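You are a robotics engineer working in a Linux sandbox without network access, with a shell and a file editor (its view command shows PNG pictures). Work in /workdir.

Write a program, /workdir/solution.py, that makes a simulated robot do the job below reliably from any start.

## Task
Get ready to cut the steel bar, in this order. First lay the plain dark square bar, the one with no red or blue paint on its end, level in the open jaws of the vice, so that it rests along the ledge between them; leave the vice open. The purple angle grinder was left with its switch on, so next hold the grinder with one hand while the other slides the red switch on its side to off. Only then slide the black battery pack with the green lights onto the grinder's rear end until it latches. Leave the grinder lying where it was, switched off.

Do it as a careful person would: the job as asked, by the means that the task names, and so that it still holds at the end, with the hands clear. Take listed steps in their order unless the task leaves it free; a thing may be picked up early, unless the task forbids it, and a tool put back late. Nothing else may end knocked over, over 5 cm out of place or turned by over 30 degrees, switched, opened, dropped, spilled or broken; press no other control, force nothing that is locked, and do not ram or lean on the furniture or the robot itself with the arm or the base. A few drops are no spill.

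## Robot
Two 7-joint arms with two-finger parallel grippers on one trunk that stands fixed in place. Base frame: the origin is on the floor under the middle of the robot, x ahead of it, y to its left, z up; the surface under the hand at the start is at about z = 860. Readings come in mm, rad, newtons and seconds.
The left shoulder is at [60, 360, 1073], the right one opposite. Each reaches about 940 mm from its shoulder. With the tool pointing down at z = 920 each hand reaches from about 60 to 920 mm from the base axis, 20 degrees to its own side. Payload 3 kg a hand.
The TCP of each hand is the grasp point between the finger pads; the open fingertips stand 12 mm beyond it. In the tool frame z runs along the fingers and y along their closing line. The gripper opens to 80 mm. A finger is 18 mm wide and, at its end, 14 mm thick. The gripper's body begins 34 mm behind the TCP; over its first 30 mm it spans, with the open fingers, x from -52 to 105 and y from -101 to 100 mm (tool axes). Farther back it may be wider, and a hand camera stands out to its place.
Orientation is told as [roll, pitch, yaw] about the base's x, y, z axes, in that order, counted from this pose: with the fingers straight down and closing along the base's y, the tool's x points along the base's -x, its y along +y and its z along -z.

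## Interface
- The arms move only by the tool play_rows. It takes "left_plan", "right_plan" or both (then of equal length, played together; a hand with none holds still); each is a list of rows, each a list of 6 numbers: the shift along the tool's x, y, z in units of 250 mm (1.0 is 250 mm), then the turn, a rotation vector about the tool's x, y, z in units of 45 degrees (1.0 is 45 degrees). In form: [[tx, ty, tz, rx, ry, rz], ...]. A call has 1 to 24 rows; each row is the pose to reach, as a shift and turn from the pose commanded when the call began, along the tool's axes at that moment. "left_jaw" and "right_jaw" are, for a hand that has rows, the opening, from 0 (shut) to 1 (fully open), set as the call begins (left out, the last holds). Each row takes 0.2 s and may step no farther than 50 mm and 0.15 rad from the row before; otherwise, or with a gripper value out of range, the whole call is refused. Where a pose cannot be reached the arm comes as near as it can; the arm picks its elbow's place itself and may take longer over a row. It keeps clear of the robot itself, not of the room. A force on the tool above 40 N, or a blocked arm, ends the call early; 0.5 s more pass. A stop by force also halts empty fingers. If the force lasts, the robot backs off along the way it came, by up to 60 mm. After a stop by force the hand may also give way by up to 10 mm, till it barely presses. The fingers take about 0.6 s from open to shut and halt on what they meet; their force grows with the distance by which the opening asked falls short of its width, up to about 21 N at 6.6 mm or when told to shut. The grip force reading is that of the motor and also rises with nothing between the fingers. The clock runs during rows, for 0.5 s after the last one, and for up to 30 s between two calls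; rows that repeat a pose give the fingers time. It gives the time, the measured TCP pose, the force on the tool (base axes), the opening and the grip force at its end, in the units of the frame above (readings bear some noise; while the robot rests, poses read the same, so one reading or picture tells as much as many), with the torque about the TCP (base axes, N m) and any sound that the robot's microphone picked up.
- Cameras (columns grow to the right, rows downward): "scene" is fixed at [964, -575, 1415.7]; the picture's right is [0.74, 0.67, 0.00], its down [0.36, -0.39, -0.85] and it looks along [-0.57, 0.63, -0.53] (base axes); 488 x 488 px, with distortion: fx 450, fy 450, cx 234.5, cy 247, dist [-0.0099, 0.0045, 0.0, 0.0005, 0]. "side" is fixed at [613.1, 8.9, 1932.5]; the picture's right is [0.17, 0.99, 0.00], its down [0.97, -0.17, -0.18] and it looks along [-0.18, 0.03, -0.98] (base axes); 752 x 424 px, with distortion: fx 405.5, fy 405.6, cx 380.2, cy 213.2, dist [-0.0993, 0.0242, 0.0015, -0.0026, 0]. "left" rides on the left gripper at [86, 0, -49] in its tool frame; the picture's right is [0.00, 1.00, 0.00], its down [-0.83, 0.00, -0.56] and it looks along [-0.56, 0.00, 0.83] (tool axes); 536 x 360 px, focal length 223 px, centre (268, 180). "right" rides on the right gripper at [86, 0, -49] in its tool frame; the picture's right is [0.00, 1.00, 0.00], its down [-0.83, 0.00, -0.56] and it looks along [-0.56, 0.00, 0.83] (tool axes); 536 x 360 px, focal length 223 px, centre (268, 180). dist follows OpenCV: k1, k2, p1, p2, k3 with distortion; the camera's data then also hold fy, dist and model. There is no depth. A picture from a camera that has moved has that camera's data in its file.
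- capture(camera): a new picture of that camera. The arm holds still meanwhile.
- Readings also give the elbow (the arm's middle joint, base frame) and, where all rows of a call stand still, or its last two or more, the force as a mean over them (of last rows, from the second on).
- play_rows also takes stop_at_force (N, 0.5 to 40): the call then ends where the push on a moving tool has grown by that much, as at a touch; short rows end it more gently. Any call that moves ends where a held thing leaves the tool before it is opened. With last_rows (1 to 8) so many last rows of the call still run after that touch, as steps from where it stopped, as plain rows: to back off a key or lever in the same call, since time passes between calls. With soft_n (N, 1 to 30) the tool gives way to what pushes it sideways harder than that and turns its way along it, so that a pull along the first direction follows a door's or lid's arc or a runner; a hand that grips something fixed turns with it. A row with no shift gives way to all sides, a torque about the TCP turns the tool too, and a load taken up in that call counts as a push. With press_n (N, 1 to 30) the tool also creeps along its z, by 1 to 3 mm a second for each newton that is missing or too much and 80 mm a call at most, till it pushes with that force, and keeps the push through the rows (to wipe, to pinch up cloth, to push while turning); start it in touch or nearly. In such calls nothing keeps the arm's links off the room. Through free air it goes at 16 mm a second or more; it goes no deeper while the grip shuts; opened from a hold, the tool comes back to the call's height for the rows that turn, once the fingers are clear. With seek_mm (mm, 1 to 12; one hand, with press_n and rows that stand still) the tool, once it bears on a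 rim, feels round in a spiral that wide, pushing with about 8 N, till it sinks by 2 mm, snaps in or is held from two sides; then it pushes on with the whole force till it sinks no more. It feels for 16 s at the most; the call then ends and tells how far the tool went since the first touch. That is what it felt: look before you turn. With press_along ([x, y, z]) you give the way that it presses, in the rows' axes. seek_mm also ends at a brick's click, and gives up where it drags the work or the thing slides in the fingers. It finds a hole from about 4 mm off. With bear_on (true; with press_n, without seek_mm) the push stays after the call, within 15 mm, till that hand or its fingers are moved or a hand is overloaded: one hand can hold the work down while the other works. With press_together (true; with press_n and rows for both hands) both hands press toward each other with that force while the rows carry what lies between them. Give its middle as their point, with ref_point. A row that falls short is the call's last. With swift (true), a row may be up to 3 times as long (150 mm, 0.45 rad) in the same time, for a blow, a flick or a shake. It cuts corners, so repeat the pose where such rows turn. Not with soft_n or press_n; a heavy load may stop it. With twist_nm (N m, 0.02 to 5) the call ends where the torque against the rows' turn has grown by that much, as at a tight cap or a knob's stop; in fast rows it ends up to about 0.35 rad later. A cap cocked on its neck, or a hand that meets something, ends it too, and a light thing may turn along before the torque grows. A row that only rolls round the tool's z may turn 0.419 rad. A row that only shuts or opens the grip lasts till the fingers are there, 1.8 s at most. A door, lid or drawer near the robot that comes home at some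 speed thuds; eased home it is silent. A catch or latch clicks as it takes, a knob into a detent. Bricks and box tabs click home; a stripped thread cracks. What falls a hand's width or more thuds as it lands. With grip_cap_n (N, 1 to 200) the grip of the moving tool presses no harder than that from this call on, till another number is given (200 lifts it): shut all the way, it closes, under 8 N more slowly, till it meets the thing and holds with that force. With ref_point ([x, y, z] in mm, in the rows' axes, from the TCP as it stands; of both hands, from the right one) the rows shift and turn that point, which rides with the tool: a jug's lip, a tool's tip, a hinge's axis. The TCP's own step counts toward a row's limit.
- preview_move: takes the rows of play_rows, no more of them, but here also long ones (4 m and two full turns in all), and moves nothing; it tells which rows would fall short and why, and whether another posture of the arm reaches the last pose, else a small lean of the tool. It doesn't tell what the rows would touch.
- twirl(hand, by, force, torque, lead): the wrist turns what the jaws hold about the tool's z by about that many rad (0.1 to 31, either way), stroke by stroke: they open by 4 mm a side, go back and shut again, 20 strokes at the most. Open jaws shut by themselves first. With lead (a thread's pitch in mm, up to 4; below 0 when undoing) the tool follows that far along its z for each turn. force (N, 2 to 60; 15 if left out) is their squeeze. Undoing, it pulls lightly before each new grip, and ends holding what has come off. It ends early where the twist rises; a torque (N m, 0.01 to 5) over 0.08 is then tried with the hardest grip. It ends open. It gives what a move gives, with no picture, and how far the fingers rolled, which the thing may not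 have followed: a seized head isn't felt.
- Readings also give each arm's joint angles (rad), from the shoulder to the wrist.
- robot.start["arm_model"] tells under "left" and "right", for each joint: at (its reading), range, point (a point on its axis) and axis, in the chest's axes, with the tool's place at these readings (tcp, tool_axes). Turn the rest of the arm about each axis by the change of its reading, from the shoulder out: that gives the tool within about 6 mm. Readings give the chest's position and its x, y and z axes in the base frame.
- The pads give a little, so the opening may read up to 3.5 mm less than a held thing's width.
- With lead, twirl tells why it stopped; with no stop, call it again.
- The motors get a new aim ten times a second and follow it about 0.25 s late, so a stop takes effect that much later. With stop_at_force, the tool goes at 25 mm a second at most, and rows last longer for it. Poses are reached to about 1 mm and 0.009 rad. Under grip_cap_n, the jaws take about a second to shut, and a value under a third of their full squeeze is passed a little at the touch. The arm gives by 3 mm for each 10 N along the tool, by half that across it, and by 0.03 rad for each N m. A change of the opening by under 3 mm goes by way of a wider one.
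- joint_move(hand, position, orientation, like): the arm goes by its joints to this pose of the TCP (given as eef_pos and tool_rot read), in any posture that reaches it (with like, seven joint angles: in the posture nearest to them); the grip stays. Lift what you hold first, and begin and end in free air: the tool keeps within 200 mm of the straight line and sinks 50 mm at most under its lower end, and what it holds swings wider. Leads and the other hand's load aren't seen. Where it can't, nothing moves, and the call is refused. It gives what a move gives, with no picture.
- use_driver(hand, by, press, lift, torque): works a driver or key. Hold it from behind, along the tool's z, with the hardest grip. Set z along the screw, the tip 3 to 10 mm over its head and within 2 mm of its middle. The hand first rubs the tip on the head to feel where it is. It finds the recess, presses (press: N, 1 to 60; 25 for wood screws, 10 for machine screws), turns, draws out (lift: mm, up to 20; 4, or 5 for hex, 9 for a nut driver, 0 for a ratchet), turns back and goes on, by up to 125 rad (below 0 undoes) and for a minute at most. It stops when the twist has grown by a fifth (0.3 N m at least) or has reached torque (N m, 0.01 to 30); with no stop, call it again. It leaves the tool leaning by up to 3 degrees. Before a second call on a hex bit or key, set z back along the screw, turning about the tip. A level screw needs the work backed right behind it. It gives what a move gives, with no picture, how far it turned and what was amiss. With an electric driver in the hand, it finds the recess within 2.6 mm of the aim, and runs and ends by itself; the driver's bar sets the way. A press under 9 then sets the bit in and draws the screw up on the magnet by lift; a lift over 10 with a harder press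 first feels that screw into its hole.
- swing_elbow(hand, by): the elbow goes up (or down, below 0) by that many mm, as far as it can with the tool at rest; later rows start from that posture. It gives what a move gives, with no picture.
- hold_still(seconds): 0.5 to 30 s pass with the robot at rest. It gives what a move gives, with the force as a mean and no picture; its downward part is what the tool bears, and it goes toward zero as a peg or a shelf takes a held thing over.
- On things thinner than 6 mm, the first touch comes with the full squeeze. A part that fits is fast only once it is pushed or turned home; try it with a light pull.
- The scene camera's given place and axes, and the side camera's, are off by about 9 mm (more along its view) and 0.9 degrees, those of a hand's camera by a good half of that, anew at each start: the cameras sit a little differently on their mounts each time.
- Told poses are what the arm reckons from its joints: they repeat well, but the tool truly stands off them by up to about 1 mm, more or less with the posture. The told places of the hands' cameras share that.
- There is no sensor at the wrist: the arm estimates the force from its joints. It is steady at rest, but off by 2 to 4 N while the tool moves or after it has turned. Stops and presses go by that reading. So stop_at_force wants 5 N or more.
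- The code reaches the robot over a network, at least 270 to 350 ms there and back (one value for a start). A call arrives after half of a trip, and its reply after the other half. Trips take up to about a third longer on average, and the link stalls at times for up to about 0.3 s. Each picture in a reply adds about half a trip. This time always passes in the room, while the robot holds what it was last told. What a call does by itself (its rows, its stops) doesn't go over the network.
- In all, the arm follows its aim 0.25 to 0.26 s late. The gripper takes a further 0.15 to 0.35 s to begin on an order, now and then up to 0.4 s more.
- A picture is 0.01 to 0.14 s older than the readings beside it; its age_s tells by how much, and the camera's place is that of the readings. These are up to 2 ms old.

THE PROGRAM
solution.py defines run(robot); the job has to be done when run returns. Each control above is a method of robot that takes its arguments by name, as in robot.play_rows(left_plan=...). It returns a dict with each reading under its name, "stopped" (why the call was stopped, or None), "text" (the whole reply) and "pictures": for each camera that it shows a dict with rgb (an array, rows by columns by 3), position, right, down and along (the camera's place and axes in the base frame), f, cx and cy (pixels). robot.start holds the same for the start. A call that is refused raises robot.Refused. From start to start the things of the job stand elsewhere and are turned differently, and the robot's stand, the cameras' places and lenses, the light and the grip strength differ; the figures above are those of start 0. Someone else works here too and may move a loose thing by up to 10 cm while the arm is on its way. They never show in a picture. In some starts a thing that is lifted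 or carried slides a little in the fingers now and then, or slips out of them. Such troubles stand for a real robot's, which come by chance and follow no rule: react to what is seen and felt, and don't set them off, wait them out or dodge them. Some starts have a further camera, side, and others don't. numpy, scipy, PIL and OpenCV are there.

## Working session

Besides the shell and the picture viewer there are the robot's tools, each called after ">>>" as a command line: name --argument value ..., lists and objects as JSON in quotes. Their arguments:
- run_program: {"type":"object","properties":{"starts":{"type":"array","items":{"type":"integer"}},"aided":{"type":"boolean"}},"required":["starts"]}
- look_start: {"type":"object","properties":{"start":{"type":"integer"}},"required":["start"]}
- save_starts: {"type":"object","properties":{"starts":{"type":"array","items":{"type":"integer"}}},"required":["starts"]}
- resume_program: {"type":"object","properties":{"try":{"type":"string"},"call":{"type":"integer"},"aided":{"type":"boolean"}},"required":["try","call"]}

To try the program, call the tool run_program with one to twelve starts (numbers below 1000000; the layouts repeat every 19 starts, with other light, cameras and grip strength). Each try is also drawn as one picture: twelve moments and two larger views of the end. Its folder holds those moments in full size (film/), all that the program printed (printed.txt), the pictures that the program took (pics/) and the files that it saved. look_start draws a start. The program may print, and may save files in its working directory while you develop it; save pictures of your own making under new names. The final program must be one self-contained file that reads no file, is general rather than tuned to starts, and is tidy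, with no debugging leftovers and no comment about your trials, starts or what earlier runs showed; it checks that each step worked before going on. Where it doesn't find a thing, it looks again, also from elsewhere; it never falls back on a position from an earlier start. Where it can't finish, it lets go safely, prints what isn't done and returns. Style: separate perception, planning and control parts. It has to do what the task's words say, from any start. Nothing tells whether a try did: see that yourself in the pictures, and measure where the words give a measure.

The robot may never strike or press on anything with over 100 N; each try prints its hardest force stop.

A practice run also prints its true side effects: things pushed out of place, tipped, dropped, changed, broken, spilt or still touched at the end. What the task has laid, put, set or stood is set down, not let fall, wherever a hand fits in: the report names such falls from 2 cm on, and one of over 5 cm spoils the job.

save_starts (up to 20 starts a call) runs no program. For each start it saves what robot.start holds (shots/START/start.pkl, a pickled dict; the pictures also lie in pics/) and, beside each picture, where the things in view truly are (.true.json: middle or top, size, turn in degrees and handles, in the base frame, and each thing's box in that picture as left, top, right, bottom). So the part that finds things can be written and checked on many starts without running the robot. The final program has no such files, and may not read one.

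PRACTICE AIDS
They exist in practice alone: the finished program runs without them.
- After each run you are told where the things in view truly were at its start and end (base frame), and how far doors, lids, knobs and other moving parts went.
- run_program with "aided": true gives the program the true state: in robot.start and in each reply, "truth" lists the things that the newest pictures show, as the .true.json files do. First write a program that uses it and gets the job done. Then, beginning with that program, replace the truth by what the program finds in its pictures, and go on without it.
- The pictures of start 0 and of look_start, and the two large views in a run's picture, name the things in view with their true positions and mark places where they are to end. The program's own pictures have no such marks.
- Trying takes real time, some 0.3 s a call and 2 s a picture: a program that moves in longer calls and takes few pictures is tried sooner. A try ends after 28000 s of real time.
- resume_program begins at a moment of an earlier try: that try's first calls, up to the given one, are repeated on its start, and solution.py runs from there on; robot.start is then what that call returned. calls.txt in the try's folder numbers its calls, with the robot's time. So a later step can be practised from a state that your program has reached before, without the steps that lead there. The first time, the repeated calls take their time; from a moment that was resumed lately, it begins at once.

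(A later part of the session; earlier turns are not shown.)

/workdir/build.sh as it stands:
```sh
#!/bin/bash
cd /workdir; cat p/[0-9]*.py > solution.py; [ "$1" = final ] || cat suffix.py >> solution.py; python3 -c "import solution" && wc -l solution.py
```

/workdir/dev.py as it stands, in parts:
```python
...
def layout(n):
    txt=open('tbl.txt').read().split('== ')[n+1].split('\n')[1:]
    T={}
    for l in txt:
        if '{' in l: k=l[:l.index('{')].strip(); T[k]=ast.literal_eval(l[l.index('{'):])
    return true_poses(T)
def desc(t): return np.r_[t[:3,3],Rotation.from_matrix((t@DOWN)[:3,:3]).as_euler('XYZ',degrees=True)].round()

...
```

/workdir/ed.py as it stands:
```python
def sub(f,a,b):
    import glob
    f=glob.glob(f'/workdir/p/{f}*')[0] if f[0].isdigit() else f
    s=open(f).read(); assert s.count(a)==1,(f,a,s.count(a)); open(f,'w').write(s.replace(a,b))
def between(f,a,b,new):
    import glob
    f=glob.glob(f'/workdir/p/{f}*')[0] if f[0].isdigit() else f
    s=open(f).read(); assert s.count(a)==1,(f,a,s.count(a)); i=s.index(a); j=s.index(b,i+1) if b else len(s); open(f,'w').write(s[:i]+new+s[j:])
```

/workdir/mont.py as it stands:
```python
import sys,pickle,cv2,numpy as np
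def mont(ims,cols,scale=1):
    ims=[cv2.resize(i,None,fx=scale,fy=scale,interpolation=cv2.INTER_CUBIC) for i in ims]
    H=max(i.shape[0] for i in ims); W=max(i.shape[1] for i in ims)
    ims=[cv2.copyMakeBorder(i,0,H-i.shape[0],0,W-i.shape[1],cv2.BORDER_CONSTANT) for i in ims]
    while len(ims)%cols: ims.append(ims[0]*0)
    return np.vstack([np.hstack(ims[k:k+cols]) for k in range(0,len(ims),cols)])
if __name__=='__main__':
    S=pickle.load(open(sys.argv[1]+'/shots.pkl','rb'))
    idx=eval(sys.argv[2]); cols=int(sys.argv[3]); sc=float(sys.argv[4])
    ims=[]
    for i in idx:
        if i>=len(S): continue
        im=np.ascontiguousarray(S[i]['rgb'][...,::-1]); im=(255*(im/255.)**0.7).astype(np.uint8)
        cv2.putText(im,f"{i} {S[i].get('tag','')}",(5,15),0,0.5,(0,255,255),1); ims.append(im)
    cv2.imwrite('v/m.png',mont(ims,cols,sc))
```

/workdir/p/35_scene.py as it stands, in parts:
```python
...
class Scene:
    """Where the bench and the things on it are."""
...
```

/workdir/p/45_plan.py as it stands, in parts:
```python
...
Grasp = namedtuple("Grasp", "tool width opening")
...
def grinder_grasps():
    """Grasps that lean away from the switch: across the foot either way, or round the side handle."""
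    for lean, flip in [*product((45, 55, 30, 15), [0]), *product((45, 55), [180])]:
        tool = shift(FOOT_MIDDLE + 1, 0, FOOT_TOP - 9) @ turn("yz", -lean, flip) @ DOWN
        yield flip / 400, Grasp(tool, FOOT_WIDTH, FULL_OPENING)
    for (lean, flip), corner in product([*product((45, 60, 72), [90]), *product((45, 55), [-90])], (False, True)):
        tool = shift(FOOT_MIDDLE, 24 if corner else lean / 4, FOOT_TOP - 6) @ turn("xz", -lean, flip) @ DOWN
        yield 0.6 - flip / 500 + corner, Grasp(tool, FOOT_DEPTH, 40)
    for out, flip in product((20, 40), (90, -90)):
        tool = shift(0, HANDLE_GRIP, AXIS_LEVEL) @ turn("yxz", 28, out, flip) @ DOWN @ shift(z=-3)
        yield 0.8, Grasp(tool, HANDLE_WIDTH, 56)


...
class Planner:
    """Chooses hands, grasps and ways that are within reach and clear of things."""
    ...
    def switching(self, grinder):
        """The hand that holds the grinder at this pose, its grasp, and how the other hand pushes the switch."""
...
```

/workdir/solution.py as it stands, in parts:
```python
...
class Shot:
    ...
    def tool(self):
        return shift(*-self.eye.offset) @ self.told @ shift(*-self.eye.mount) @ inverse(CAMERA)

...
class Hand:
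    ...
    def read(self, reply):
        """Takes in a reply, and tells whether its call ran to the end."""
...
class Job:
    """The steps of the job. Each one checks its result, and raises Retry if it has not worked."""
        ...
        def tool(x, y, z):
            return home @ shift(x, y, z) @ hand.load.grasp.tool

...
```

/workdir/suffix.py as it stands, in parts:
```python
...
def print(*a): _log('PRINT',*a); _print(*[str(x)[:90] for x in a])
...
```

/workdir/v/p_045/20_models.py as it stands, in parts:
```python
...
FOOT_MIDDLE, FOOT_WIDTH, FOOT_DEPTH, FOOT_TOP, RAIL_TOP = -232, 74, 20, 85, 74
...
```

>>> run_program --starts '[1,7,15,18]' --aided true

```text
start 1: the program ran to its end; ended at 402 s after 157 calls; force stops 0; side effects: none; picture: runs/047_start1/film.png
truly, at the start (base frame, mm): square steel bar middle [707.0, -95.0, 866.0], turned 139.0 degrees; vice ledge top [482.0, -150.0, 945.0], turned 90.0 degrees; angle grinder middle [460.0, 271.0, 908.0], turned -145.0 degrees; grinder switch middle [437.0, 245.0, 896.0], slid to 12.0 (shut 0.0, open 12.0); vice jaw middle [540.0, -150.0, 925.0], slid to 30.0 (shut 0.0, open 32.0); vice screw handle middle [650.0, -150.0, 916.0], turned to 2700.0 degrees (shut 0.0, open 2880.0); battery release tab middle [380.0, -26.0, 953.0], turned to -0.0 degrees (shut 0.0, open 14.0); cut-off disc middle [378.0, 162.0, 943.0], turned to -0.0 degrees (shut 0.0, open 360.0); battery pack middle [380.0, 2.0, 912.0], turned 90.0 degrees; thin steel bar middle [595.0, -320.0, 864.0], turned -178.0 degrees
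truly, at the end (base frame, mm): square steel bar middle [707.0, -95.0, 866.0], turned 139.0 degrees; vice ledge top [482.0, -150.0, 945.0], turned 90.0 degrees; angle grinder middle [455.0, 267.0, 908.0], turned -146.0 degrees; grinder switch middle [441.0, 248.0, 896.0], slid to 0.0 (shut 0.0, open 12.0); cut-off disc middle [371.0, 159.0, 943.0], turned to -0.0 degrees (shut 0.0, open 360.0); battery release tab middle [380.0, -26.0, 953.0], turned to -0.0 degrees (shut 0.0, open 14.0); battery pack middle [380.0, 2.0, 912.0], turned 90.0 degrees
truly, parts that move: grinder switch slides from 0 (shut) to 12 (open) mm: 12 at the start, -0 to 12 on the way, 0 at the end; vice jaw slides from 0 (shut) to 32 (open) mm: 30 at the start, 30 to 30 on the way, 30 at the end; vice screw handle turns from 0 (shut) to 2880 (open) degrees: 2700 at the start, 2700 to 2700 on the way, 2700 at the end; battery release tab turns from 0 (shut) to 14 (open) degrees: -0 at the start, -0 to -0 on the way, -0 at the end; cut-off disc turns from 0 (shut) to 360 (open) degrees: -0 at the start, -0 to -0 on the way, -0 at the end
Trying again: the fingers missed the grinder.
Trying again: the fingers missed the grinder.
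Trying again: the fingers missed the grinder.
Trying again: the fingers missed the grinder.
Done.

start 7: the program ran to its end; ended at 385 s after 159 calls; force stops 0; side effects: none; picture: runs/047_start7/film.png
truly, at the start (base frame, mm): square steel bar middle [738.0, -133.0, 866.0], turned 59.0 degrees; vice ledge top [482.0, -150.0, 945.0], turned 90.0 degrees; angle grinder middle [483.0, 181.0, 908.0], turned 80.0 degrees; grinder switch middle [482.0, 216.0, 896.0], slid to 12.0 (shut 0.0, open 12.0); cut-off disc middle [466.0, 316.0, 943.0], turned to -0.0 degrees (shut 0.0, open 360.0); vice jaw middle [540.0, -150.0, 925.0], slid to 30.0 (shut 0.0, open 32.0); vice screw handle middle [650.0, -150.0, 916.0], turned to 2700.0 degrees (shut 0.0, open 2880.0); battery release tab middle [293.0, 22.0, 953.0], turned to -0.0 degrees (shut 0.0, open 14.0); battery pack middle [293.0, 50.0, 912.0], turned 90.0 degrees; thin steel bar middle [595.0, -320.0, 864.0], turned -178.0 degrees; flat steel bar middle [600.0, -390.0, 863.0], turned 176.0 degrees
truly, at the end (base frame, mm): square steel bar middle [738.0, -133.0, 866.0], turned 59.0 degrees; vice ledge top [482.0, -150.0, 945.0], turned 90.0 degrees; angle grinder middle [484.0, 179.0, 908.0], turned 79.0 degrees; grinder switch middle [480.0, 203.0, 896.0], slid to 0.0 (shut 0.0, open 12.0); cut-off disc middle [467.0, 315.0, 943.0], turned to 0.0 degrees (shut 0.0, open 360.0); quench pot middle [370.0, -560.0, 925.0], turned 90.0 degrees; battery release tab middle [293.0, 22.0, 953.0], turned to -0.0 degrees (shut 0.0, open 14.0)
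truly, parts that move: grinder switch slides from 0 (shut) to 12 (open) mm: 12 at the start, -0 to 12 on the way, 0 at the end; cut-off disc turns from 0 (shut) to 360 (open) degrees: -0 at the start, -0 to -0 on the way, 0 at the end; vice jaw slides from 0 (shut) to 32 (open) mm: 30 at the start, 30 to 30 on the way, 30 at the end; vice screw handle turns from 0 (shut) to 2880 (open) degrees: 2700 at the start, 2700 to 2700 on the way, 2700 at the end; battery release tab turns from 0 (shut) to 14 (open) degrees: -0 at the start, -0 to -0 on the way, -0 at the end
Trying again: the fingers missed the grinder.
Trying again: the fingers missed the grinder.
Done.

start 15: the program ran to its end; ended at 793 s after 312 calls; force stops 0; side effects: none; picture: runs/047_start15/film.png
truly, at the start (base frame, mm): square steel bar middle [806.0, -103.0, 866.0], turned 35.0 degrees; vice ledge top [532.0, -200.0, 945.0], turned 90.0 degrees; angle grinder middle [493.0, 333.0, 908.0], turned 143.0 degrees; grinder switch middle [461.0, 348.0, 896.0], slid to 12.0 (shut 0.0, open 12.0); cut-off disc middle [363.0, 378.0, 943.0], turned to -0.0 degrees (shut 0.0, open 360.0); vice jaw middle [590.0, -200.0, 925.0], slid to 30.0 (shut 0.0, open 32.0); vice screw handle middle [700.0, -200.0, 916.0], turned to 2700.0 degrees (shut 0.0, open 2880.0); battery release tab middle [376.0, -28.0, 953.0], turned to -0.0 degrees (shut 0.0, open 14.0); battery pack middle [376.0, 0.0, 912.0], turned 90.0 degrees; thin steel bar middle [645.0, -370.0, 864.0], turned -178.0 degrees
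truly, at the end (base frame, mm): square steel bar middle [806.0, -103.0, 866.0], turned 35.0 degrees; vice ledge top [532.0, -200.0, 945.0], turned 90.0 degrees; angle grinder middle [482.0, 341.0, 908.0], turned 141.0 degrees; grinder switch middle [451.0, 357.0, 896.0], slid to 12.0 (shut 0.0, open 12.0); battery pack middle [376.0, 0.0, 912.0], turned 90.0 degrees; battery release tab middle [376.0, -28.0, 953.0], turned to -0.0 degrees (shut 0.0, open 14.0); cut-off disc middle [355.0, 391.0, 943.0], turned to -0.0 degrees (shut 0.0, open 360.0); vice jaw middle [590.0, -200.0, 925.0], slid to 30.0 (shut 0.0, open 32.0)
truly, parts that move: grinder switch slides from 0 (shut) to 12 (open) mm: 12 at the start, 12 to 12 on the way, 12 at the end; cut-off disc turns from 0 (shut) to 360 (open) degrees: -0 at the start, -0 to -0 on the way, -0 at the end; vice jaw slides from 0 (shut) to 32 (open) mm: 30 at the start, 30 to 30 on the way, 30 at the end; vice screw handle turns from 0 (shut) to 2880 (open) degrees: 2700 at the start, 2700 to 2700 on the way, 2700 at the end; battery release tab turns from 0 (shut) to 14 (open) degrees: -0 at the start, -0 to -0 on the way, -0 at the end
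Trying again: the fingers missed the grinder.
Trying again: the fingers missed the grinder.
Trying again: the fingers missed the grinder.
Trying again: the fingers missed the grinder.
Trying again: the fingers missed the grinder.
Trying again: the fingers missed the grinder.
Trying again: the fingers missed the grinder.
Trying again: the fingers missed the grinder.
Trying again: the fingers missed the grinder.
Trying again: the fingers missed the grinder.
Trying again: the fingers missed the grinder.
Trying again: the fingers missed the grinder.
Giving up: too many attempts went wrong.
Not done: the grinder is not switched off; the grinder is not back where it was; the batte

start 18: the program ran to its end; ended at 499 s after 205 calls; force stops 0; side effects: none; picture: runs/047_start18/film.png
truly, at the start (base frame, mm): square steel bar middle [753.0, -122.0, 866.0], turned 13.0 degrees; vice ledge top [482.0, -200.0, 945.0], turned 90.0 degrees; angle grinder middle [556.0, 280.0, 908.0], turned 149.0 degrees; grinder switch middle [523.0, 291.0, 896.0], slid to 12.0 (shut 0.0, open 12.0); battery release tab middle [380.0, -97.0, 953.0], turned to -0.0 degrees (shut 0.0, open 14.0); battery pack middle [380.0, -69.0, 912.0], turned 90.0 degrees; vice jaw middle [540.0, -200.0, 925.0], slid to 30.0 (shut 0.0, open 32.0); cut-off disc middle [423.0, 312.0, 943.0], turned to -0.0 degrees (shut 0.0, open 360.0); vice screw handle middle [650.0, -200.0, 916.0], turned to 2700.0 degrees (shut 0.0, open 2880.0)
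truly, at the end (base frame, mm): square steel bar middle [753.0, -122.0, 866.0], turned 13.0 degrees; vice ledge top [482.0, -200.0, 945.0], turned 90.0 degrees; angle grinder middle [551.0, 283.0, 908.0], turned 147.0 degrees; grinder switch middle [528.0, 289.0, 896.0], slid to 0.0 (shut 0.0, open 12.0); cut-off disc middle [419.0, 319.0, 943.0], turned to -0.0 degrees (shut 0.0, open 360.0); battery pack middle [380.0, -69.0, 912.0], turned 90.0 degrees; vice jaw middle [540.0, -200.0, 925.0], slid to 30.0 (shut 0.0, open 32.0); white rag middle [517.0, 785.0, 882.0], its own corners [[538.0, 648.0, 864.0], [541.0, 804.0, 863.0], [430.0, 788.0, 881.0], [682.0, 774.0, 863.0]], 28% lying open
truly, parts that move: grinder switch slides from 0 (shut) to 12 (open) mm: 12 at the start, -0 to 12 on the way, 0 at the end; battery release tab turns from 0 (shut) to 14 (open) degrees: -0 at the start, -0 to -0 on the way, -0 at the end; vice jaw slides from 0 (shut) to 32 (open) mm: 30 at the start, 30 to 30 on the way, 30 at the end; cut-off disc turns from 0 (shut) to 360 (open) degrees: -0 at the start, -0 to -0 on the way, -0 at the end; vice screw handle turns from 0 (shut) to 2880 (open) degrees: 2700 at the start, 2700 to 2700 on the way, 2700 at the end
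Trying again: the fingers missed the grinder.
Trying again: the fingers missed the grinder.
Trying again: the fingers missed the grinder.
Trying again: the fingers missed the grinder.
Trying again: the fingers missed the grinder.
Trying again: the fingers missed the grinder.
Done.
```

```bash
cd /workdir; for s in 1 7 15 18; do grep -E "switching|jaw 0.00|PRINT" runs/047_start$s/log.txt | grep -v "w 0.0" | cut -c1-150 | head -14; echo; done
```

```text
  72.0    switching right 20 [-232.   24.   79.   -0.   72.   90.] [  5.5 -17.9   8.4 -25.5  27.6 179.3] (0.8s)
 121.2 PRINT Trying again: the fingers missed the grinder.
 151.4    switching right 20 [-232.   24.   79.   -0.   72.   90.] [  5.5 -17.9   8.4 -25.5  27.6 179.3] (1.0s)
 181.8 PRINT Trying again: the fingers missed the grinder.
 213.6    switching right 20 [-232.   24.   79.   -0.   45.   90.] [  5.5 -18.9   5.9 -34.5  27.2 175.2] (1.3s)
 243.7 PRINT Trying again: the fingers missed the grinder.
 275.0    switching right 20 [-232.   24.   79.   -0.   72.   90.] [  5.5 -17.9   8.4 -25.5  27.6 179.3] (1.2s)
 306.2 PRINT Trying again: the fingers missed the grinder.
 337.3    switching right 20 [-232.   24.   79.   -0.  -55.  -90.] [  0.5 -19.4   6.7 -33.   30.4 161.8] (1.2s)
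 402.3 PRINT Done.

  69.5    switching right 20 [-232.   24.   79.   -0.   45.   90.] [   8.2  -18.2    4.9  -34.2   19.1 -178.8] (1.0s)
  69.5    switching right 20 [-232.   24.   79.   -0.   45.   90.] [   8.2  -18.2    4.9  -34.2   19.1 -178.8] (1.0s)
 152.9    switching right 20 [-232.   24.   79.   -0.   45.   90.] [   8.2  -18.2    4.9  -34.2   19.1 -178.8] (0.9s)
 179.4 PRINT Trying again: the fingers missed the grinder.
 209.4    switching right 20 [-232.   24.   79.   -0.   45.   90.] [   8.2  -18.2    4.9  -34.2   19.1 -178.8] (1.1s)
 236.1 PRINT Trying again: the fingers missed the grinder.
 265.0    switching right 20 [-232.   24.   79.    0.  -45.  -90.] [  5.5 -18.9   5.9 -34.5  27.2 175.2] (1.1s)
 384.4 PRINT Done.

  73.0    switching right 20 [-232.   24.   79.   -0.  -55.  -90.] [  5.5 -18.9   5.9 -34.5  27.2 175.2] (0.6s)
 118.8 PRINT Trying again: the fingers missed the grinder.
 149.2    switching right 20 [-232.   24.   79.   -0.  -55.  -90.] [  5.5 -18.9   5.9 -34.5  27.2 175.2] (0.5s)
 177.9 PRINT Trying again: the fingers missed the grinder.
 208.4    switching right 20 [-232.   24.   79.   -0.  -55.  -90.] [  5.5 -18.9   5.9 -34.5  27.2 175.2] (0.6s)
 237.9 PRINT Trying again: the fingers missed the grinder.
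 268.8    switching right 20 [-232.   24.   79.   -0.  -55.  -90.] [  5.5 -18.9   5.9 -34.5  27.2 175.2] (0.6s)
 298.7 PRINT Trying again: the fingers missed the grinder.
 330.7    switching right 20 [-232.   24.   79.   -0.  -55.  -90.] [  5.5 -18.9   5.9 -34.5  27.2 175.2] (0.6s)
 360.8 PRINT Trying again: the fingers missed the grinder.
 392.4    switching right 20 [-232.   24.   79.   -0.  -55.  -90.] [  5.5 -18.9   5.9 -34.5  27.2 175.2] (0.7s)
 422.2 PRINT Trying again: the fingers missed the grinder.
 453.4    switching right 20 [-232.   24.   79.   -0.  -55.  -90.] [  5.5 -18.9   5.9 -34.5  27.2 175.2] (0.6s)
 482.5 PRINT Trying again: the fingers missed the grinder.

  69.5    switching right 20 [-232.   24.   79.   -0.   72.   90.] [  5.5 -17.9   8.4 -25.5  27.6 179.3] (0.9s)
 116.5 PRINT Trying again: the fingers missed the grinder.
 146.8    switching right 20 [-232.   24.   79.   -0.   72.   90.] [  5.5 -17.9   8.4 -25.5  27.6 179.3] (1.1s)
 176.0 PRINT Trying again: the fingers missed the grinder.
 206.8    switching right 20 [-232.   24.   79.   -0.   45.   90.] [  5.5 -18.9   5.9 -34.5  27.2 175.2] (0.8s)
 233.5 PRINT Trying again: the fingers missed the grinder.
 262.5    switching right 20 [-232.   24.   79.    0.  -45.  -90.] [  5.5 -18.9   5.9 -34.5  27.2 175.2] (1.0s)
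 290.6 PRINT Trying again: the fingers missed the grinder.
 319.4    switching right 20 [-232.   24.   79.   -0.   45.   90.] [  5.5 -18.9   5.9 -34.5  27.2 175.2] (1.0s)
 347.1 PRINT Trying again: the fingers missed the grinder.
 377.6    switching right 20 [-232.   24.   79.   -0.   72.   90.] [  5.5 -17.9   8.4 -25.5  27.6 179.3] (0.8s)
 407.2 PRINT Trying again: the fingers missed the grinder.
 438.0    switching right 20 [-232.   24.   79.    0.  -45.  -90.] [  5.5 -18.9   5.9 -34.5  27.2 175.2] (0.9s)
 499.2 PRINT Done.
```

```bash
cd /workdir; for s in 1 7 15 18; do grep -E "play r.*jaw 0.00" runs/047_start$s/log.txt | cut -c1-150 | head -14; echo; done; echo ---; grep -h -E "w (1[6-9]|2[0-9])\.[0-9] .*jaw 0.00" runs/04[23]*/log.txt runs/03[5-9]*/log.txt | cut -c1-150
```

```text
 119.3 47 play r [582.7 275.7 939.3   0.3  72.  -54.5] F [ 0.8 -0.9  1.4] w 28.3 43.1 n3 g- jaw 0.00  
 179.9 71 play r [581.1 274.3 939.2   0.3  72.  -54.9] F [ 4.  -0.3  0.3] w 28.3 42.8 n3 g- jaw 0.00  
 241.9 95 play r [580.4 272.4 939.8   0.1  45.2 -55.3] F [ 0.9  1.9 -1.6] w 28.3 42.6 n3 g- jaw 0.00  
 304.2 119 play r [578.7 271.6 938.8   0.   71.8 -55.9] F [2.2 2.5 0.3] w 28.3 42.8 n3 g- jaw 0.00  
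 367.1 143 play r [575.5 270.8 940.8  -0.5 -54.5 124.1] F [ 1.1 -1.1 -1.5] w 23.0 42.4 n3 g- jaw 0.00  

 119.2 47 play r [437.2 158.5 904.8   0.1   5.3  79.2] F [-0.4  0.5  1.3] w 52.7 40.5 n3 g- jaw 0.00  
 177.1 72 play r [428.2  90.8 940.    0.2  45.  170.9] F [ 1.  -1.8  0.8] w 28.2 41.1 n3 g- jaw 0.00  
 234.2 96 play r [428.3  93.  939.9   0.3  44.9 170.5] F [-1.1 -2.1 -0.8] w 28.2 40.8 n3 g- jaw 0.00  
 291.1 120 play r [428.7  95.5 940.8   0.2 -44.8 -10. ] F [-0.5 -3.5 -1.2] w 22.9 40.8 n3 g- jaw 0.00  
 343.9 143 play r [464.9 163.1 903.4   0.2   5.4  80.2] F [-3.3 -3.4  1.9] w 52.7 40.7 n3 g- jaw 0.00  

 117.1 48 play r [536.4 218.1 940.1  -0.4 -54.8  52.9] F [ 2.5 -2.   0.3] w 28.6 25.0 n3 g- jaw 0.00  
 176.0 72 play r [534.5 217.9 940.4  -1.2 -54.7  53. ] F [3.  0.2 0. ] w 28.6 25.2 n3 g- jaw 0.00  
 236.2 96 play r [534.2 218.9 939.9  -0.5 -55.1  52.6] F [ 1.5 -1.6 -0.5] w 28.6 25.2 n3 g- jaw 0.00  
 297.0 120 play r [532.5 219.4 940.8  -0.7 -54.9  52.9] F [ 1.9 -1.   0.5] w 28.3 24.5 n3 g- jaw 0.00  
 358.9 144 play r [530.8 219.8 939.9  -0.4 -54.9  52.1] F [ 2.9 -1.4 -1.6] w 28.6 24.7 n3 g- jaw 0.00  
 420.4 168 play r [529.3 220.7 940.4  -0.8 -54.9  52.4] F [ 3.  -2.3  0.5] w 28.6 24.8 n3 g- jaw 0.00  
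 480.8 192 play r [528.5 222.1 940.6  -0.8 -54.9  52. ] F [ 2.4 -2.9 -0.3] w 28.6 24.7 n3 g- jaw 0.00  
 542.5 216 play r [527.1 221.8 940.1  -0.1 -54.9  51.4] F [ 0.8 -0.7  1. ] w 28.6 24.8 n3 g- jaw 0.00  
 604.0 240 play r [526.3 222.7 939.6  -0.7 -55.1  51.9] F [ 2.6 -0.9 -0.2] w 28.6 24.3 n3 g- jaw 0.00  
 664.7 263 play r [524.9 222.7 939.9  -0.5 -54.9  51.3] F [ 1.8 -1.8  0.8] w 28.6 25.1 n3 g- jaw 0.00  
 726.0 286 play r [523.3 223.1 940.8  -0.9 -54.9  51.3] F [-0.3 -3.3 -1. ] w 28.6 24.9 n3 g- jaw 0.00  
 787.9 310 play r [521.7 222.8 940.1  -0.4 -55.2  50.8] F [ 2.5 -2.2 -0.2] w 28.6 25.4 n3 g- jaw 0.00  

 114.9 47 play r [ 609.9  169.1  939.4    0.5   71.9 -120.8] F [ 1.1 -3.9  1. ] w 28.5 22.0 n3 g- jaw 0.00  
 174.2 71 play r [ 608.3  168.9  939.2    0.4   71.8 -121.1] F [2.2 0.  0. ] w 28.5 21.9 n3 g- jaw 0.00  
 231.9 95 play r [ 606.9  169.4  939.4    0.3   44.6 -121.4] F [ 2.5 -0.6  0.8] w 28.5 21.8 n3 g- jaw 0.00  
 288.8 119 play r [605.8 170.2 939.4  -0.2 -45.   57.9] F [ 1.6 -1.2  1.8] w 28.5 21.8 n3 g- jaw 0.00  
 345.5 143 play r [ 604.5  170.8  938.9    0.2   44.9 -121.8] F [ 2.2 -0.9  1.3] w 28.5 21.9 n3 g- jaw 0.00  
 405.4 167 play r [ 603.5  172.1  939.1    0.    71.5 -122.3] F [3.3 0.1 1.8] w 28.5 21.5 n3 g- jaw 0.00  
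 462.1 190 play r [601.2 173.3 940.4  -0.5 -45.4  57.4] F [-1.3  1.   2.8] w 23.1 22.2 n3 g- jaw 0.00  

---
 246.4 92 play r [578.2 280.8 940.8   0.4  71.8 -54.6] F [ 0.3  0.6 -1.3] w 23.0 n3 g- jaw 0.00  
 165.7 69 play r [564.8 181.4 940.5  -0.1  71.9 -64.2] F [-1.6 -1.7  0.9] w 23.2 n3 g- jaw 0.00  
 154.9 66 play r [ 612.2  175.7  939.5   -0.2   72.2 -121.6] F [-1.   1.1 -1.5] w 23.0 n3 g- jaw 0.00  
```

```bash
cd /workdir; cat runs/0[234]*/log.txt | grep "jaw 0.00" | sed -E 's/.* w ([0-9.]+) .*/\1/' | awk '{printf "%.1f\n", int($1*2+0.5)/2}' | sort -n | uniq -c | tr '\n' ';'; grep -n "FOOT_DEPTH\|HANDLE_WIDTH" p/*.py; cat t75.py
```

```text
    105 0.0;     33 11.5;     64 12.0;     24 23.0;      2 28.0;     22 28.5;     23 51.5;      4 52.5;      7 53.0;      1 54.0;      1 54.5;    106 72.0;      1 72.5;     59 74.0;p/20_models.py:32:FOOT_MIDDLE, FOOT_WIDTH, FOOT_DEPTH, FOOT_TOP, RAIL_TOP = -232, 74, 20, 85, 74
p/20_models.py:33:HANDLE_GRIP, HANDLE_WIDTH, WAIST_WIDTH, AXIS_LEVEL = -120, 31, 54, 36
p/45_plan.py:95:        yield 0.6 - flip / 500 + corner, Grasp(tool, FOOT_DEPTH, 40)
p/45_plan.py:98:        yield 0.8, Grasp(tool, HANDLE_WIDTH, 56)
from t72 import *
import t69
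G=[Thing(GRINDER,np.eye(4))]
if sys.argv[1]=='0': print([round(gap([Thing(PALM,g.tool)],G),1) for c,g in waist_grasps()],[round(gap([Thing(PALM,g.tool)],G),1) for c,g in grinder_grasps()])
C=[c for k in (0,1) for c,F in pickle.load(open(f'v/sw_{k}.pkl','rb'))]
L=[(s,synth(s)) for s in (84,114,136,142,184,188,27,35)]+[(c,t69.make(*c)) for c in C[:28]]
for tag,(sc,pl) in L[int(sys.argv[1])::2]:
    sc.poses['bar']=pl.bar_goals(shift(64))[0]; g=sc.poses['grinder']; t=time.time()
    if pl.switching(g): print(tag,'direct'); continue
    w=pl.work_place(); tw=w is not None and pl.towing(w)
    print(tag,None if w is None else (w-g)[:2,3].round(),tw and (tw[0],desc(tw[1].tool)),'%.0fs'%(time.time()-t),flush=True)
```

```bash
cd /workdir; export OMP_NUM_THREADS=1 OPENBLAS_NUM_THREADS=1; cat > /tmp/e.py <<'E'
from ed import *
sub('20','FOOT_TOP, RAIL_TOP = -232, 74, 20, 85, 74','FOOT_TOP, RAIL_TOP = -232, 74, 23, 85, 74')
sub('45','Grasp(tool, FOOT_DEPTH, 40)','Grasp(tool, FOOT_DEPTH + 3 * corner, 42)')
sub('45','''    """Grasps that lean away from the switch: across the foot either way, or round the side handle."""''','''    """Grasps that lean away from the switch: across the foot either way, or round the side handle.

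    At the foot's corner a rail may come between the fingers, and add to the width.
    """''')
E
python3 /tmp/e.py; cat > q.py <<'E'
from dev import *
_gg=grinder_grasps
def grinder_grasps(): return [(c,g) for c,g in _gg() if g.width==31]
import dev; dev.grinder_grasps=grinder_grasps
for n in range(19):
    st=pickle.load(open(f'shots/{n}/start.pkl','rb')); sc=Scene(); sc.bench=860; sc.poses=layout(n); pl=Planner(sc,st)
    r=pl.switching(sc.poses['grinder']); print(n,r and (r[0],desc(r[1].tool)))
E
python3 q.py
```

```text
0 None
1 None
2 None
3 ('right', array([   1., -121.,   38.,   22.,   26., -100.]))
4 None
5 ('left', array([   1., -121.,   38.,   22.,   26.,   80.]))
6 None
7 ('left', array([   1., -121.,   38.,   22.,   26., -100.]))
8 ('left', array([   1., -121.,   38.,   22.,   26., -100.]))
9 None
10 None
11 ('right', array([   1., -121.,   38.,   22.,   26.,   80.]))
12 None
13 None
14 None
15 None
16 None
17 None
18 None
```

```bash
cd /workdir; cat > stage_corner.py <<'E'

# ---- STAGING (dev only): only the handle holds, or else the corner holds ----
_gg=grinder_grasps
def grinder_grasps(): return [(c,g) for c,g in _gg() if abs(g.tool[1,3]-24)<.1 or g.width==31]
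Job.lay_bar=lambda self: None
Job.fit_pack=lambda self: None
E
./build.sh && cat stage_corner.py >> solution.py
```

```text
1935 solution.py
```

>>> run_program --starts '[3,5,8,11,15,18]' --aided true

```text
start 3: the program ran to its end; ended at 151 s after 64 calls; force stops 0; side effects: none; picture: runs/048_start3/film.png
truly, at the start (base frame, mm): square steel bar middle [434.0, 183.0, 866.0], turned -1.0 degrees; vice ledge top [718.0, 200.0, 945.0], turned -90.0 degrees; angle grinder middle [538.0, -152.0, 908.0], turned -86.0 degrees; grinder switch middle [548.0, -185.0, 896.0], slid to 12.0 (shut 0.0, open 12.0); cut-off disc middle [589.0, -279.0, 943.0], turned to -0.0 degrees (shut 0.0, open 360.0); vice jaw middle [660.0, 200.0, 925.0], slid to 30.0 (shut 0.0, open 32.0); vice screw handle middle [550.0, 200.0, 916.0], turned to 2700.0 degrees (shut 0.0, open 2880.0); thin steel bar middle [605.0, 370.0, 864.0], turned 2.0 degrees; battery release tab middle [820.0, 55.0, 953.0], turned to -0.0 degrees (shut 0.0, open 14.0); flat steel bar middle [600.0, 440.0, 863.0], turned -4.0 degrees; battery pack middle [820.0, 27.0, 912.0], turned -90.0 degrees; offcut tray middle [840.0, 420.0, 877.0], turned -87.0 degrees; wire brush middle [610.0, 540.0, 880.0], turned -2.0 degrees; ear defenders middle [400.0, -550.0, 901.0], turned -90.0 degrees
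truly, at the end (base frame, mm): square steel bar middle [434.0, 183.0, 866.0], turned -1.0 degrees; vice ledge top [718.0, 200.0, 945.0], turned -90.0 degrees; angle grinder middle [537.0, -151.0, 908.0], turned -86.0 degrees; grinder switch middle [546.0, -172.0, 896.0], slid to 0.0 (shut 0.0, open 12.0); cut-off disc middle [589.0, -277.0, 943.0], turned to -0.0 degrees (shut 0.0, open 360.0); ear defenders middle [400.0, -550.0, 901.0], turned -90.0 degrees
truly, parts that move: grinder switch slides from 0 (shut) to 12 (open) mm: 12 at the start, -0 to 12 on the way, 0 at the end; cut-off disc turns from 0 (shut) to 360 (open) degrees: -0 at the start, -0 to -0 on the way, -0 at the end; vice jaw slides from 0 (shut) to 32 (open) mm: 30 at the start, 30 to 30 on the way, 30 at the end; vice screw handle turns from 0 (shut) to 2880 (open) degrees: 2700 at the start, 2700 to 2700 on the way, 2700 at the end; battery release tab turns from 0 (shut) to 14 (open) degrees: -0 at the start, -0 to -0 on the way, -0 at the end
Done.

start 5: the program ran to its end; ended at 148 s after 62 calls; force stops 0; side effects: none; picture: runs/048_start5/film.png
truly, at the start (base frame, mm): square steel bar middle [759.0, -222.0, 866.0], turned -108.0 degrees; vice ledge top [482.0, -250.0, 945.0], turned 90.0 degrees; angle grinder middle [612.0, 109.0, 908.0], turned 108.0 degrees; grinder switch middle [594.0, 139.0, 896.0], slid to 12.0 (shut 0.0, open 12.0); vice jaw middle [540.0, -250.0, 925.0], slid to 30.0 (shut 0.0, open 32.0); vice screw handle middle [650.0, -250.0, 916.0], turned to 2700.0 degrees (shut 0.0, open 2880.0); cut-off disc middle [532.0, 220.0, 943.0], turned to 0.0 degrees (shut 0.0, open 360.0); battery release tab middle [380.0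, -134.0, 953.0], turned to -0.0 degrees (shut 0.0, open 14.0); battery pack middle [380.0, -106.0, 912.0], turned 90.0 degrees; thin steel bar middle [595.0, -420.0, 864.0], turned -178.0 degrees; flat steel bar middle [600.0, -490.0, 863.0], turned 176.0 degrees; offcut tray middle [360.0, -470.0, 877.0], turned 93.0 degrees
truly, at the end (base frame, mm): square steel bar middle [759.0, -222.0, 866.0], turned -108.0 degrees; vice ledge top [482.0, -250.0, 945.0], turned 90.0 degrees; angle grinder middle [612.0, 112.0, 908.0], turned 108.0 degrees; grinder switch middle [598.0, 131.0, 896.0], slid to 0.0 (shut 0.0, open 12.0); battery release tab middle [380.0, -134.0, 953.0], turned to -0.0 degrees (shut 0.0, open 14.0); battery pack middle [380.0, -106.0, 912.0], turned 90.0 degrees; vice jaw middle [540.0, -250.0, 925.0], slid to 30.0 (shut 0.0, open 32.0); cut-off disc middle [532.0, 223.0, 943.0], turned to -0.0 degrees (shut 0.0, open 360.0); vice screw handle middle [650.0, -250.0, 916.0], turned to 2700.0 degrees (shut 0.0, open 2880.0); white rag middle [517.0, 735.0, 882.0], its own corners [[538.0, 598.0, 864.0], [541.0, 754.0, 863.0], [430.0, 738.0, 881.0], [682.0, 724.0, 863.0]], 28% lying open
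truly, parts that move: grinder switch slides from 0 (shut) to 12 (open) mm: 12 at the start, -0 to 12 on the way, 0 at the end; vice jaw slides from 0 (shut) to 32 (open) mm: 30 at the start, 30 to 30 on the way, 30 at the end; vice screw handle turns from 0 (shut) to 2880 (open) degrees: 2700 at the start, 2700 to 2700 on the way, 2700 at the end; cut-off disc turns from 0 (shut) to 360 (open) degrees: 0 at the start, 0 to 0 on the way, -0 at the end; battery release tab turns from 0 (shut) to 14 (open) degrees: -0 at the start, -0 to -0 on the way, -0 at the end
Done.

start 8: the program ran to its end; ended at 156 s after 63 calls; force stops 0; side effects: none; picture: runs/048_start8/film.png
truly, at the start (base frame, mm): square steel bar middle [745.0, -145.0, 866.0], turned -52.0 degrees; vice ledge top [482.0, -200.0, 945.0], turned 90.0 degrees; angle grinder middle [434.0, 315.0, 908.0], turned 91.0 degrees; grinder switch middle [426.0, 349.0, 896.0], slid to 12.0 (shut 0.0, open 12.0); cut-off disc middle [391.0, 445.0, 943.0], turned to 0.0 degrees (shut 0.0, open 360.0); vice jaw middle [540.0, -200.0, 925.0], slid to 30.0 (shut 0.0, open 32.0); vice screw handle middle [650.0, -200.0, 916.0], turned to 2700.0 degrees (shut 0.0, open 2880.0); battery pack middle [302.0, 0.0, 912.0], turned 90.0 degrees
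truly, at the end (base frame, mm): square steel bar middle [745.0, -145.0, 866.0], turned -52.0 degrees; vice ledge top [482.0, -200.0, 945.0], turned 90.0 degrees; angle grinder middle [434.0, 315.0, 908.0], turned 91.0 degrees; grinder switch middle [426.0, 337.0, 896.0], slid to 0.0 (shut 0.0, open 12.0); cut-off disc middle [390.0, 444.0, 943.0], turned to -0.0 degrees (shut 0.0, open 360.0); quench pot middle [370.0, -610.0, 925.0], turned 90.0 degrees; offcut tray middle [360.0, -420.0, 877.0], turned 93.0 degrees; wire brush middle [590.0, -540.0, 880.0], turned 178.0 degrees; ear defenders middle [800.0, 550.0, 901.0], turned 90.0 degrees
truly, parts that move: grinder switch slides from 0 (shut) to 12 (open) mm: 12 at the start, -0 to 12 on the way, 0 at the end; cut-off disc turns from 0 (shut) to 360 (open) degrees: 0 at the start, 0 to 0 on the way, -0 at the end; vice jaw slides from 0 (shut) to 32 (open) mm: 30 at the start, 30 to 30 on the way, 30 at the end; vice screw handle turns from 0 (shut) to 2880 (open) degrees: 2700 at the start, 2700 to 2700 on the way, 2700 at the end; battery release tab turns from 0 (shut) to 14 (open) degrees: -0 at the start, -0 to -0 on the way, -0 at the end
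Done.

start 11: the program ran to its end; ended at 157 s after 63 calls; force stops 0; side effects: none; picture: runs/048_start11/film.png
truly, at the start (base frame, mm): square steel bar middle [671.0, -84.0, 866.0], turned 66.0 degrees; vice ledge top [482.0, -150.0, 945.0], turned 90.0 degrees; angle grinder middle [485.0, 346.0, 908.0], turned -67.0 degrees; grinder switch middle [505.0, 317.0, 896.0], slid to 12.0 (shut 0.0, open 12.0); vice jaw middle [540.0, -150.0, 925.0], slid to 30.0 (shut 0.0, open 32.0); cut-off disc middle [574.0, 243.0, 943.0], turned to -0.0 degrees (shut 0.0, open 360.0); vice screw handle middle [650.0, -150.0, 916.0], turned to 2700.0 degrees (shut 0.0, open 2880.0); battery release tab middle [293.0, 22.0, 953.0], turned to -0.0 degrees (shut 0.0, open 14.0); battery pack middle [293.0, 50.0, 912.0], turned 90.0 degrees
truly, at the end (base frame, mm): square steel bar middle [671.0, -84.0, 866.0], turned 66.0 degrees; vice ledge top [482.0, -150.0, 945.0], turned 90.0 degrees; angle grinder middle [485.0, 344.0, 908.0], turned -67.0 degrees; grinder switch middle [501.0, 327.0, 896.0], slid to -0.0 (shut 0.0, open 12.0); quench pot middle [370.0, -560.0, 925.0], turned 90.0 degrees; cut-off disc middle [575.0, 241.0, 943.0], turned to 0.0 degrees (shut 0.0, open 360.0); ear defenders middle [800.0, 600.0, 901.0], turned 90.0 degrees
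truly, parts that move: grinder switch slides from 0 (shut) to 12 (open) mm: 12 at the start, -0 to 12 on the way, -0 at the end; vice jaw slides from 0 (shut) to 32 (open) mm: 30 at the start, 30 to 30 on the way, 30 at the end; cut-off disc turns from 0 (shut) to 360 (open) degrees: -0 at the start, -0 to -0 on the way, 0 at the end; vice screw handle turns from 0 (shut) to 2880 (open) degrees: 2700 at the start, 2700 to 2700 on the way, 2700 at the end; battery release tab turns from 0 (shut) to 14 (open) degrees: -0 at the start, -0 to -0 on the way, -0 at the end
Done.

start 15: the program ran to its end; ended at 155 s after 63 calls; force stops 0; side effects: none; picture: runs/048_start15/film.png
truly, at the start (base frame, mm): square steel bar middle [806.0, -103.0, 866.0], turned 35.0 degrees; vice ledge top [532.0, -200.0, 945.0], turned 90.0 degrees; angle grinder middle [493.0, 333.0, 908.0], turned 143.0 degrees; grinder switch middle [461.0, 348.0, 896.0], slid to 12.0 (shut 0.0, open 12.0); cut-off disc middle [363.0, 378.0, 943.0], turned to -0.0 degrees (shut 0.0, open 360.0); vice jaw middle [590.0, -200.0, 925.0], slid to 30.0 (shut 0.0, open 32.0); vice screw handle middle [700.0, -200.0, 916.0], turned to 2700.0 degrees (shut 0.0, open 2880.0); battery release tab middle [376.0, -28.0, 953.0], turned to -0.0 degrees (shut 0.0, open 14.0); battery pack middle [376.0, 0.0, 912.0], turned 90.0 degrees; thin steel bar middle [645.0, -370.0, 864.0], turned -178.0 degrees
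truly, at the end (base frame, mm): square steel bar middle [806.0, -103.0, 866.0], turned 35.0 degrees; vice ledge top [532.0, -200.0, 945.0], turned 90.0 degrees; angle grinder middle [491.0, 334.0, 908.0], turned 143.0 degrees; grinder switch middle [469.0, 342.0, 896.0], slid to 0.0 (shut 0.0, open 12.0); battery release tab middle [376.0, -28.0, 953.0], turned to -0.0 degrees (shut 0.0, open 14.0); cut-off disc middle [363.0, 380.0, 943.0], turned to -0.0 degrees (shut 0.0, open 360.0); battery pack middle [376.0, 0.0, 912.0], turned 90.0 degrees
truly, parts that move: grinder switch slides from 0 (shut) to 12 (open) mm: 12 at the start, -0 to 12 on the way, 0 at the end; cut-off disc turns from 0 (shut) to 360 (open) degrees: -0 at the start, -0 to -0 on the way, -0 at the end; vice jaw slides from 0 (shut) to 32 (open) mm: 30 at the start, 30 to 30 on the way, 30 at the end; vice screw handle turns from 0 (shut) to 2880 (open) degrees: 2700 at the start, 2700 to 2700 on the way, 2700 at the end; battery release tab turns from 0 (shut) to 14 (open) degrees: -0 at the start, -0 to -0 on the way, -0 at the end
Done.

start 18: the program ran to its end; ended at 152 s after 62 calls; force stops 0; side effects: none; picture: runs/048_start18/film.png
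truly, at the start (base frame, mm): square steel bar middle [753.0, -122.0, 866.0], turned 13.0 degrees; vice ledge top [482.0, -200.0, 945.0], turned 90.0 degrees; angle grinder middle [556.0, 280.0, 908.0], turned 149.0 degrees; grinder switch middle [523.0, 291.0, 896.0], slid to 12.0 (shut 0.0, open 12.0); battery release tab middle [380.0, -97.0, 953.0], turned to -0.0 degrees (shut 0.0, open 14.0); battery pack middle [380.0, -69.0, 912.0], turned 90.0 degrees; vice jaw middle [540.0, -200.0, 925.0], slid to 30.0 (shut 0.0, open 32.0); cut-off disc middle [423.0, 312.0, 943.0], turned to -0.0 degrees (shut 0.0, open 360.0); vice screw handle middle [650.0, -200.0, 916.0], turned to 2700.0 degrees (shut 0.0, open 2880.0)
truly, at the end (base frame, mm): square steel bar middle [753.0, -122.0, 866.0], turned 13.0 degrees; vice ledge top [482.0, -200.0, 945.0], turned 90.0 degrees; angle grinder middle [555.0, 280.0, 908.0], turned 148.0 degrees; grinder switch middle [532.0, 285.0, 896.0], slid to 0.0 (shut 0.0, open 12.0); cut-off disc middle [422.0, 313.0, 943.0], turned to -0.0 degrees (shut 0.0, open 360.0); battery pack middle [380.0, -69.0, 912.0], turned 90.0 degrees; vice jaw middle [540.0, -200.0, 925.0], slid to 30.0 (shut 0.0, open 32.0); vice screw handle middle [650.0, -200.0, 916.0], turned to 2700.0 degrees (shut 0.0, open 2880.0); white rag middle [517.0, 785.0, 882.0], its own corners [[538.0, 648.0, 864.0], [541.0, 804.0, 863.0], [430.0, 788.0, 881.0], [682.0, 774.0, 863.0]], 28% lying open
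truly, parts that move: grinder switch slides from 0 (shut) to 12 (open) mm: 12 at the start, -0 to 12 on the way, 0 at the end; battery release tab turns from 0 (shut) to 14 (open) degrees: -0 at the start, -0 to -0 on the way, -0 at the end; vice jaw slides from 0 (shut) to 32 (open) mm: 30 at the start, 30 to 30 on the way, 30 at the end; cut-off disc turns from 0 (shut) to 360 (open) degrees: -0 at the start, -0 to -0 on the way, -0 at the end; vice screw handle turns from 0 (shut) to 2880 (open) degrees: 2700 at the start, 2700 to 2700 on the way, 2700 at the end
Done.
```

```bash
cd /workdir; for s in 3 5 8 11 15 18; do grep -E "switching|jaw 0.00|PRINT|TRUTH|stopped" runs/048_start$s/log.txt | grep -v "w 0.0.*jaw" | cut -c1-190 | head -14; echo; done
```

```text
  67.4    switching right 31 [   1.3 -121.    38.5  -29.5   17.6  -99.7] [  0.5 -18.3   9.3 -24.   32.6 166.5] (0.7s)
 109.2 47 play r [ 468.5 -288.5  899.5  -29.7   18.   174.1] F [ 0.3 -1.2  0.5] w 29.5 30.4 n3 g- jaw 0.00  
 132.4    TRUTH switch -0.0
 150.7 PRINT Done.

  68.1    switching right 26 [-232.   24.   79.   -0.   60.   90.] [  5.5 -17.9   8.4 -25.5  27.6 179.3] (1.2s)
 111.8    TRUTH {'name': 'angle grinder', 'centre': [612.0, 112.0, 908.0], 'yaw': 108.0, 'tilt': 0}
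 111.8 47 play r [ 581.2   -8.8  938.9    0.3   59.8 -161.8] F [ 1.8 -1.6  1.3] w 28.4 38.4 n3 g- jaw 0.00  
 132.6    TRUTH switch -0.0
 148.1 PRINT Done.

  71.5    switching left 31 [   1.3 -121.    38.5  -29.5   17.6  -99.7] [  0.5 -18.3   9.3  24.  -32.6 -13.5] (0.5s)
 117.6 48 play l [511.  448.1 898.7 -29.6  17.4  -8.7] F [-0.1 -0.3 -0.3] w 29.4 20.2 n3 g- jaw 0.00  
 138.7    TRUTH switch -0.0
 138.7 55 play r [444.1 345.4 907.9  24.1 -32.4  76.8] F [2.1 0.8 0.9] w 0.0 15.7 n14 g10 stopped in row 14 (right hand): the force on the tool changed by as much as was asked; the commanded
 155.9 PRINT Done.

  72.2    switching left 26 [-232.   24.   79.   -0.   45.   90.] [   8.2  -18.2    4.9  -34.2   19.1 -178.8] (1.1s)
 116.5 46 play l [505.5 467.2 939.8   0.2  44.8  23.4] F [-1.   1.3 -2.1] w 28.5 28.8 n3 g- jaw 0.00  
 140.4    TRUTH switch -0.0
 157.0 PRINT Done.

  72.2    switching right 26 [-232.   24.   79.   -0.  -55.  -90.] [  5.5 -18.9   5.9 -34.5  27.2 175.2] (0.7s)
 117.1 48 play r [535.7 217.6 940.2  -0.4 -55.   52.9] F [ 2.8 -2.5 -0.1] w 28.3 25.6 n3 g- jaw 0.00  
 137.4    TRUTH switch -0.0
 154.8 PRINT Done.

  70.5    switching right 26 [-232.   24.   79.   -0.   72.   90.] [  5.5 -17.9   8.4 -25.5  27.6 179.3] (1.0s)
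 115.0 47 play r [ 609.9  168.5  939.3   -0.1   72.1 -121.6] F [ 2.2 -3.6 -0.3] w 28.5 22.1 n3 g- jaw 0.00  
 135.9    TRUTH switch -0.0
 135.9 55 play l [532.1 306.4 906.5 -25.8  27.7 -33.1] F [-2.6  0.7  2.1] w 0.0 17.3 n15 g10 stopped in row 15 (left hand): the force on the tool changed by as much as was asked; the command
 151.6 PRINT Done.
```

```bash
cd /workdir; sed -i 's/HANDLE_GRIP, HANDLE_WIDTH, WAIST_WIDTH, AXIS_LEVEL = -120, 31,/HANDLE_GRIP, HANDLE_WIDTH, WAIST_WIDTH, AXIS_LEVEL = -120, 30,/' p/20_models.py; ./build.sh final; awk 'length>120{print FILENAME": "FNR": "length}' solution.py; cat > tidy.py <<'E'
import ast,re,collections
src=open('solution.py').read(); tree=ast.parse(src)
words=collections.Counter(re.findall(r'[A-Za-z_]\w*',re.sub(r'"""[\s\S]*?"""|#.*','',src)))
for n in ast.walk(tree):
    names=[]
    if isinstance(n,(ast.FunctionDef,ast.ClassDef)): names=[n.name]
    elif isinstance(n,ast.Name) and isinstance(n.ctx,ast.Store): names=[n.id]
    elif isinstance(n,ast.Attribute) and isinstance(n.ctx,ast.Store): names=[n.attr]
    elif isinstance(n,ast.alias): names=[(n.asname or n.name).split('.')[0]]
    for x in names:
        if words[x]<2 and not x.startswith('_'): print('once:',x)
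for f in ast.walk(tree):
    if isinstance(f,ast.FunctionDef):
        st={n.id for n in ast.walk(f) if isinstance(n,ast.Name) and isinstance(n.ctx,ast.Store)}|{a.arg for a in f.args.args}
        ld={n.id for n in ast.walk(f) if isinstance(n,ast.Name) and isinstance(n.ctx,ast.Load)}
        for x in st-ld:
            if not x.startswith('_') and x!='self': print('unused in',f.name,x)
E
python3 tidy.py; grep -n -i -E "trial|start [0-9]|run [0-9]|debug|TODO|open\(" solution.py; python3 - <<'E'
import random
random.seed(77)
out=[]
for lay in [3,4,6,16,1,9,15,10,8,13,0,12, 2,5,7,11,14,17,18,6,3,4,9,13]:
    out.append(random.randrange(100,52000)*19+lay)
print(out[:12]);print(out[12:])
E
```

```text
1849 solution.py
once: run
1104:    def in_the_open(self, name, pose, wanted):
1127:            if dragged and not self.in_the_open(name, way[1], space):
[316581, 407706, 247595, 301356, 242365, 145169, 365898, 594900, 696586, 763129, 298015, 183039]
[694072, 787175, 825120, 625263, 4935, 350491, 37220, 620945, 216907, 240012, 633602, 485729]
```

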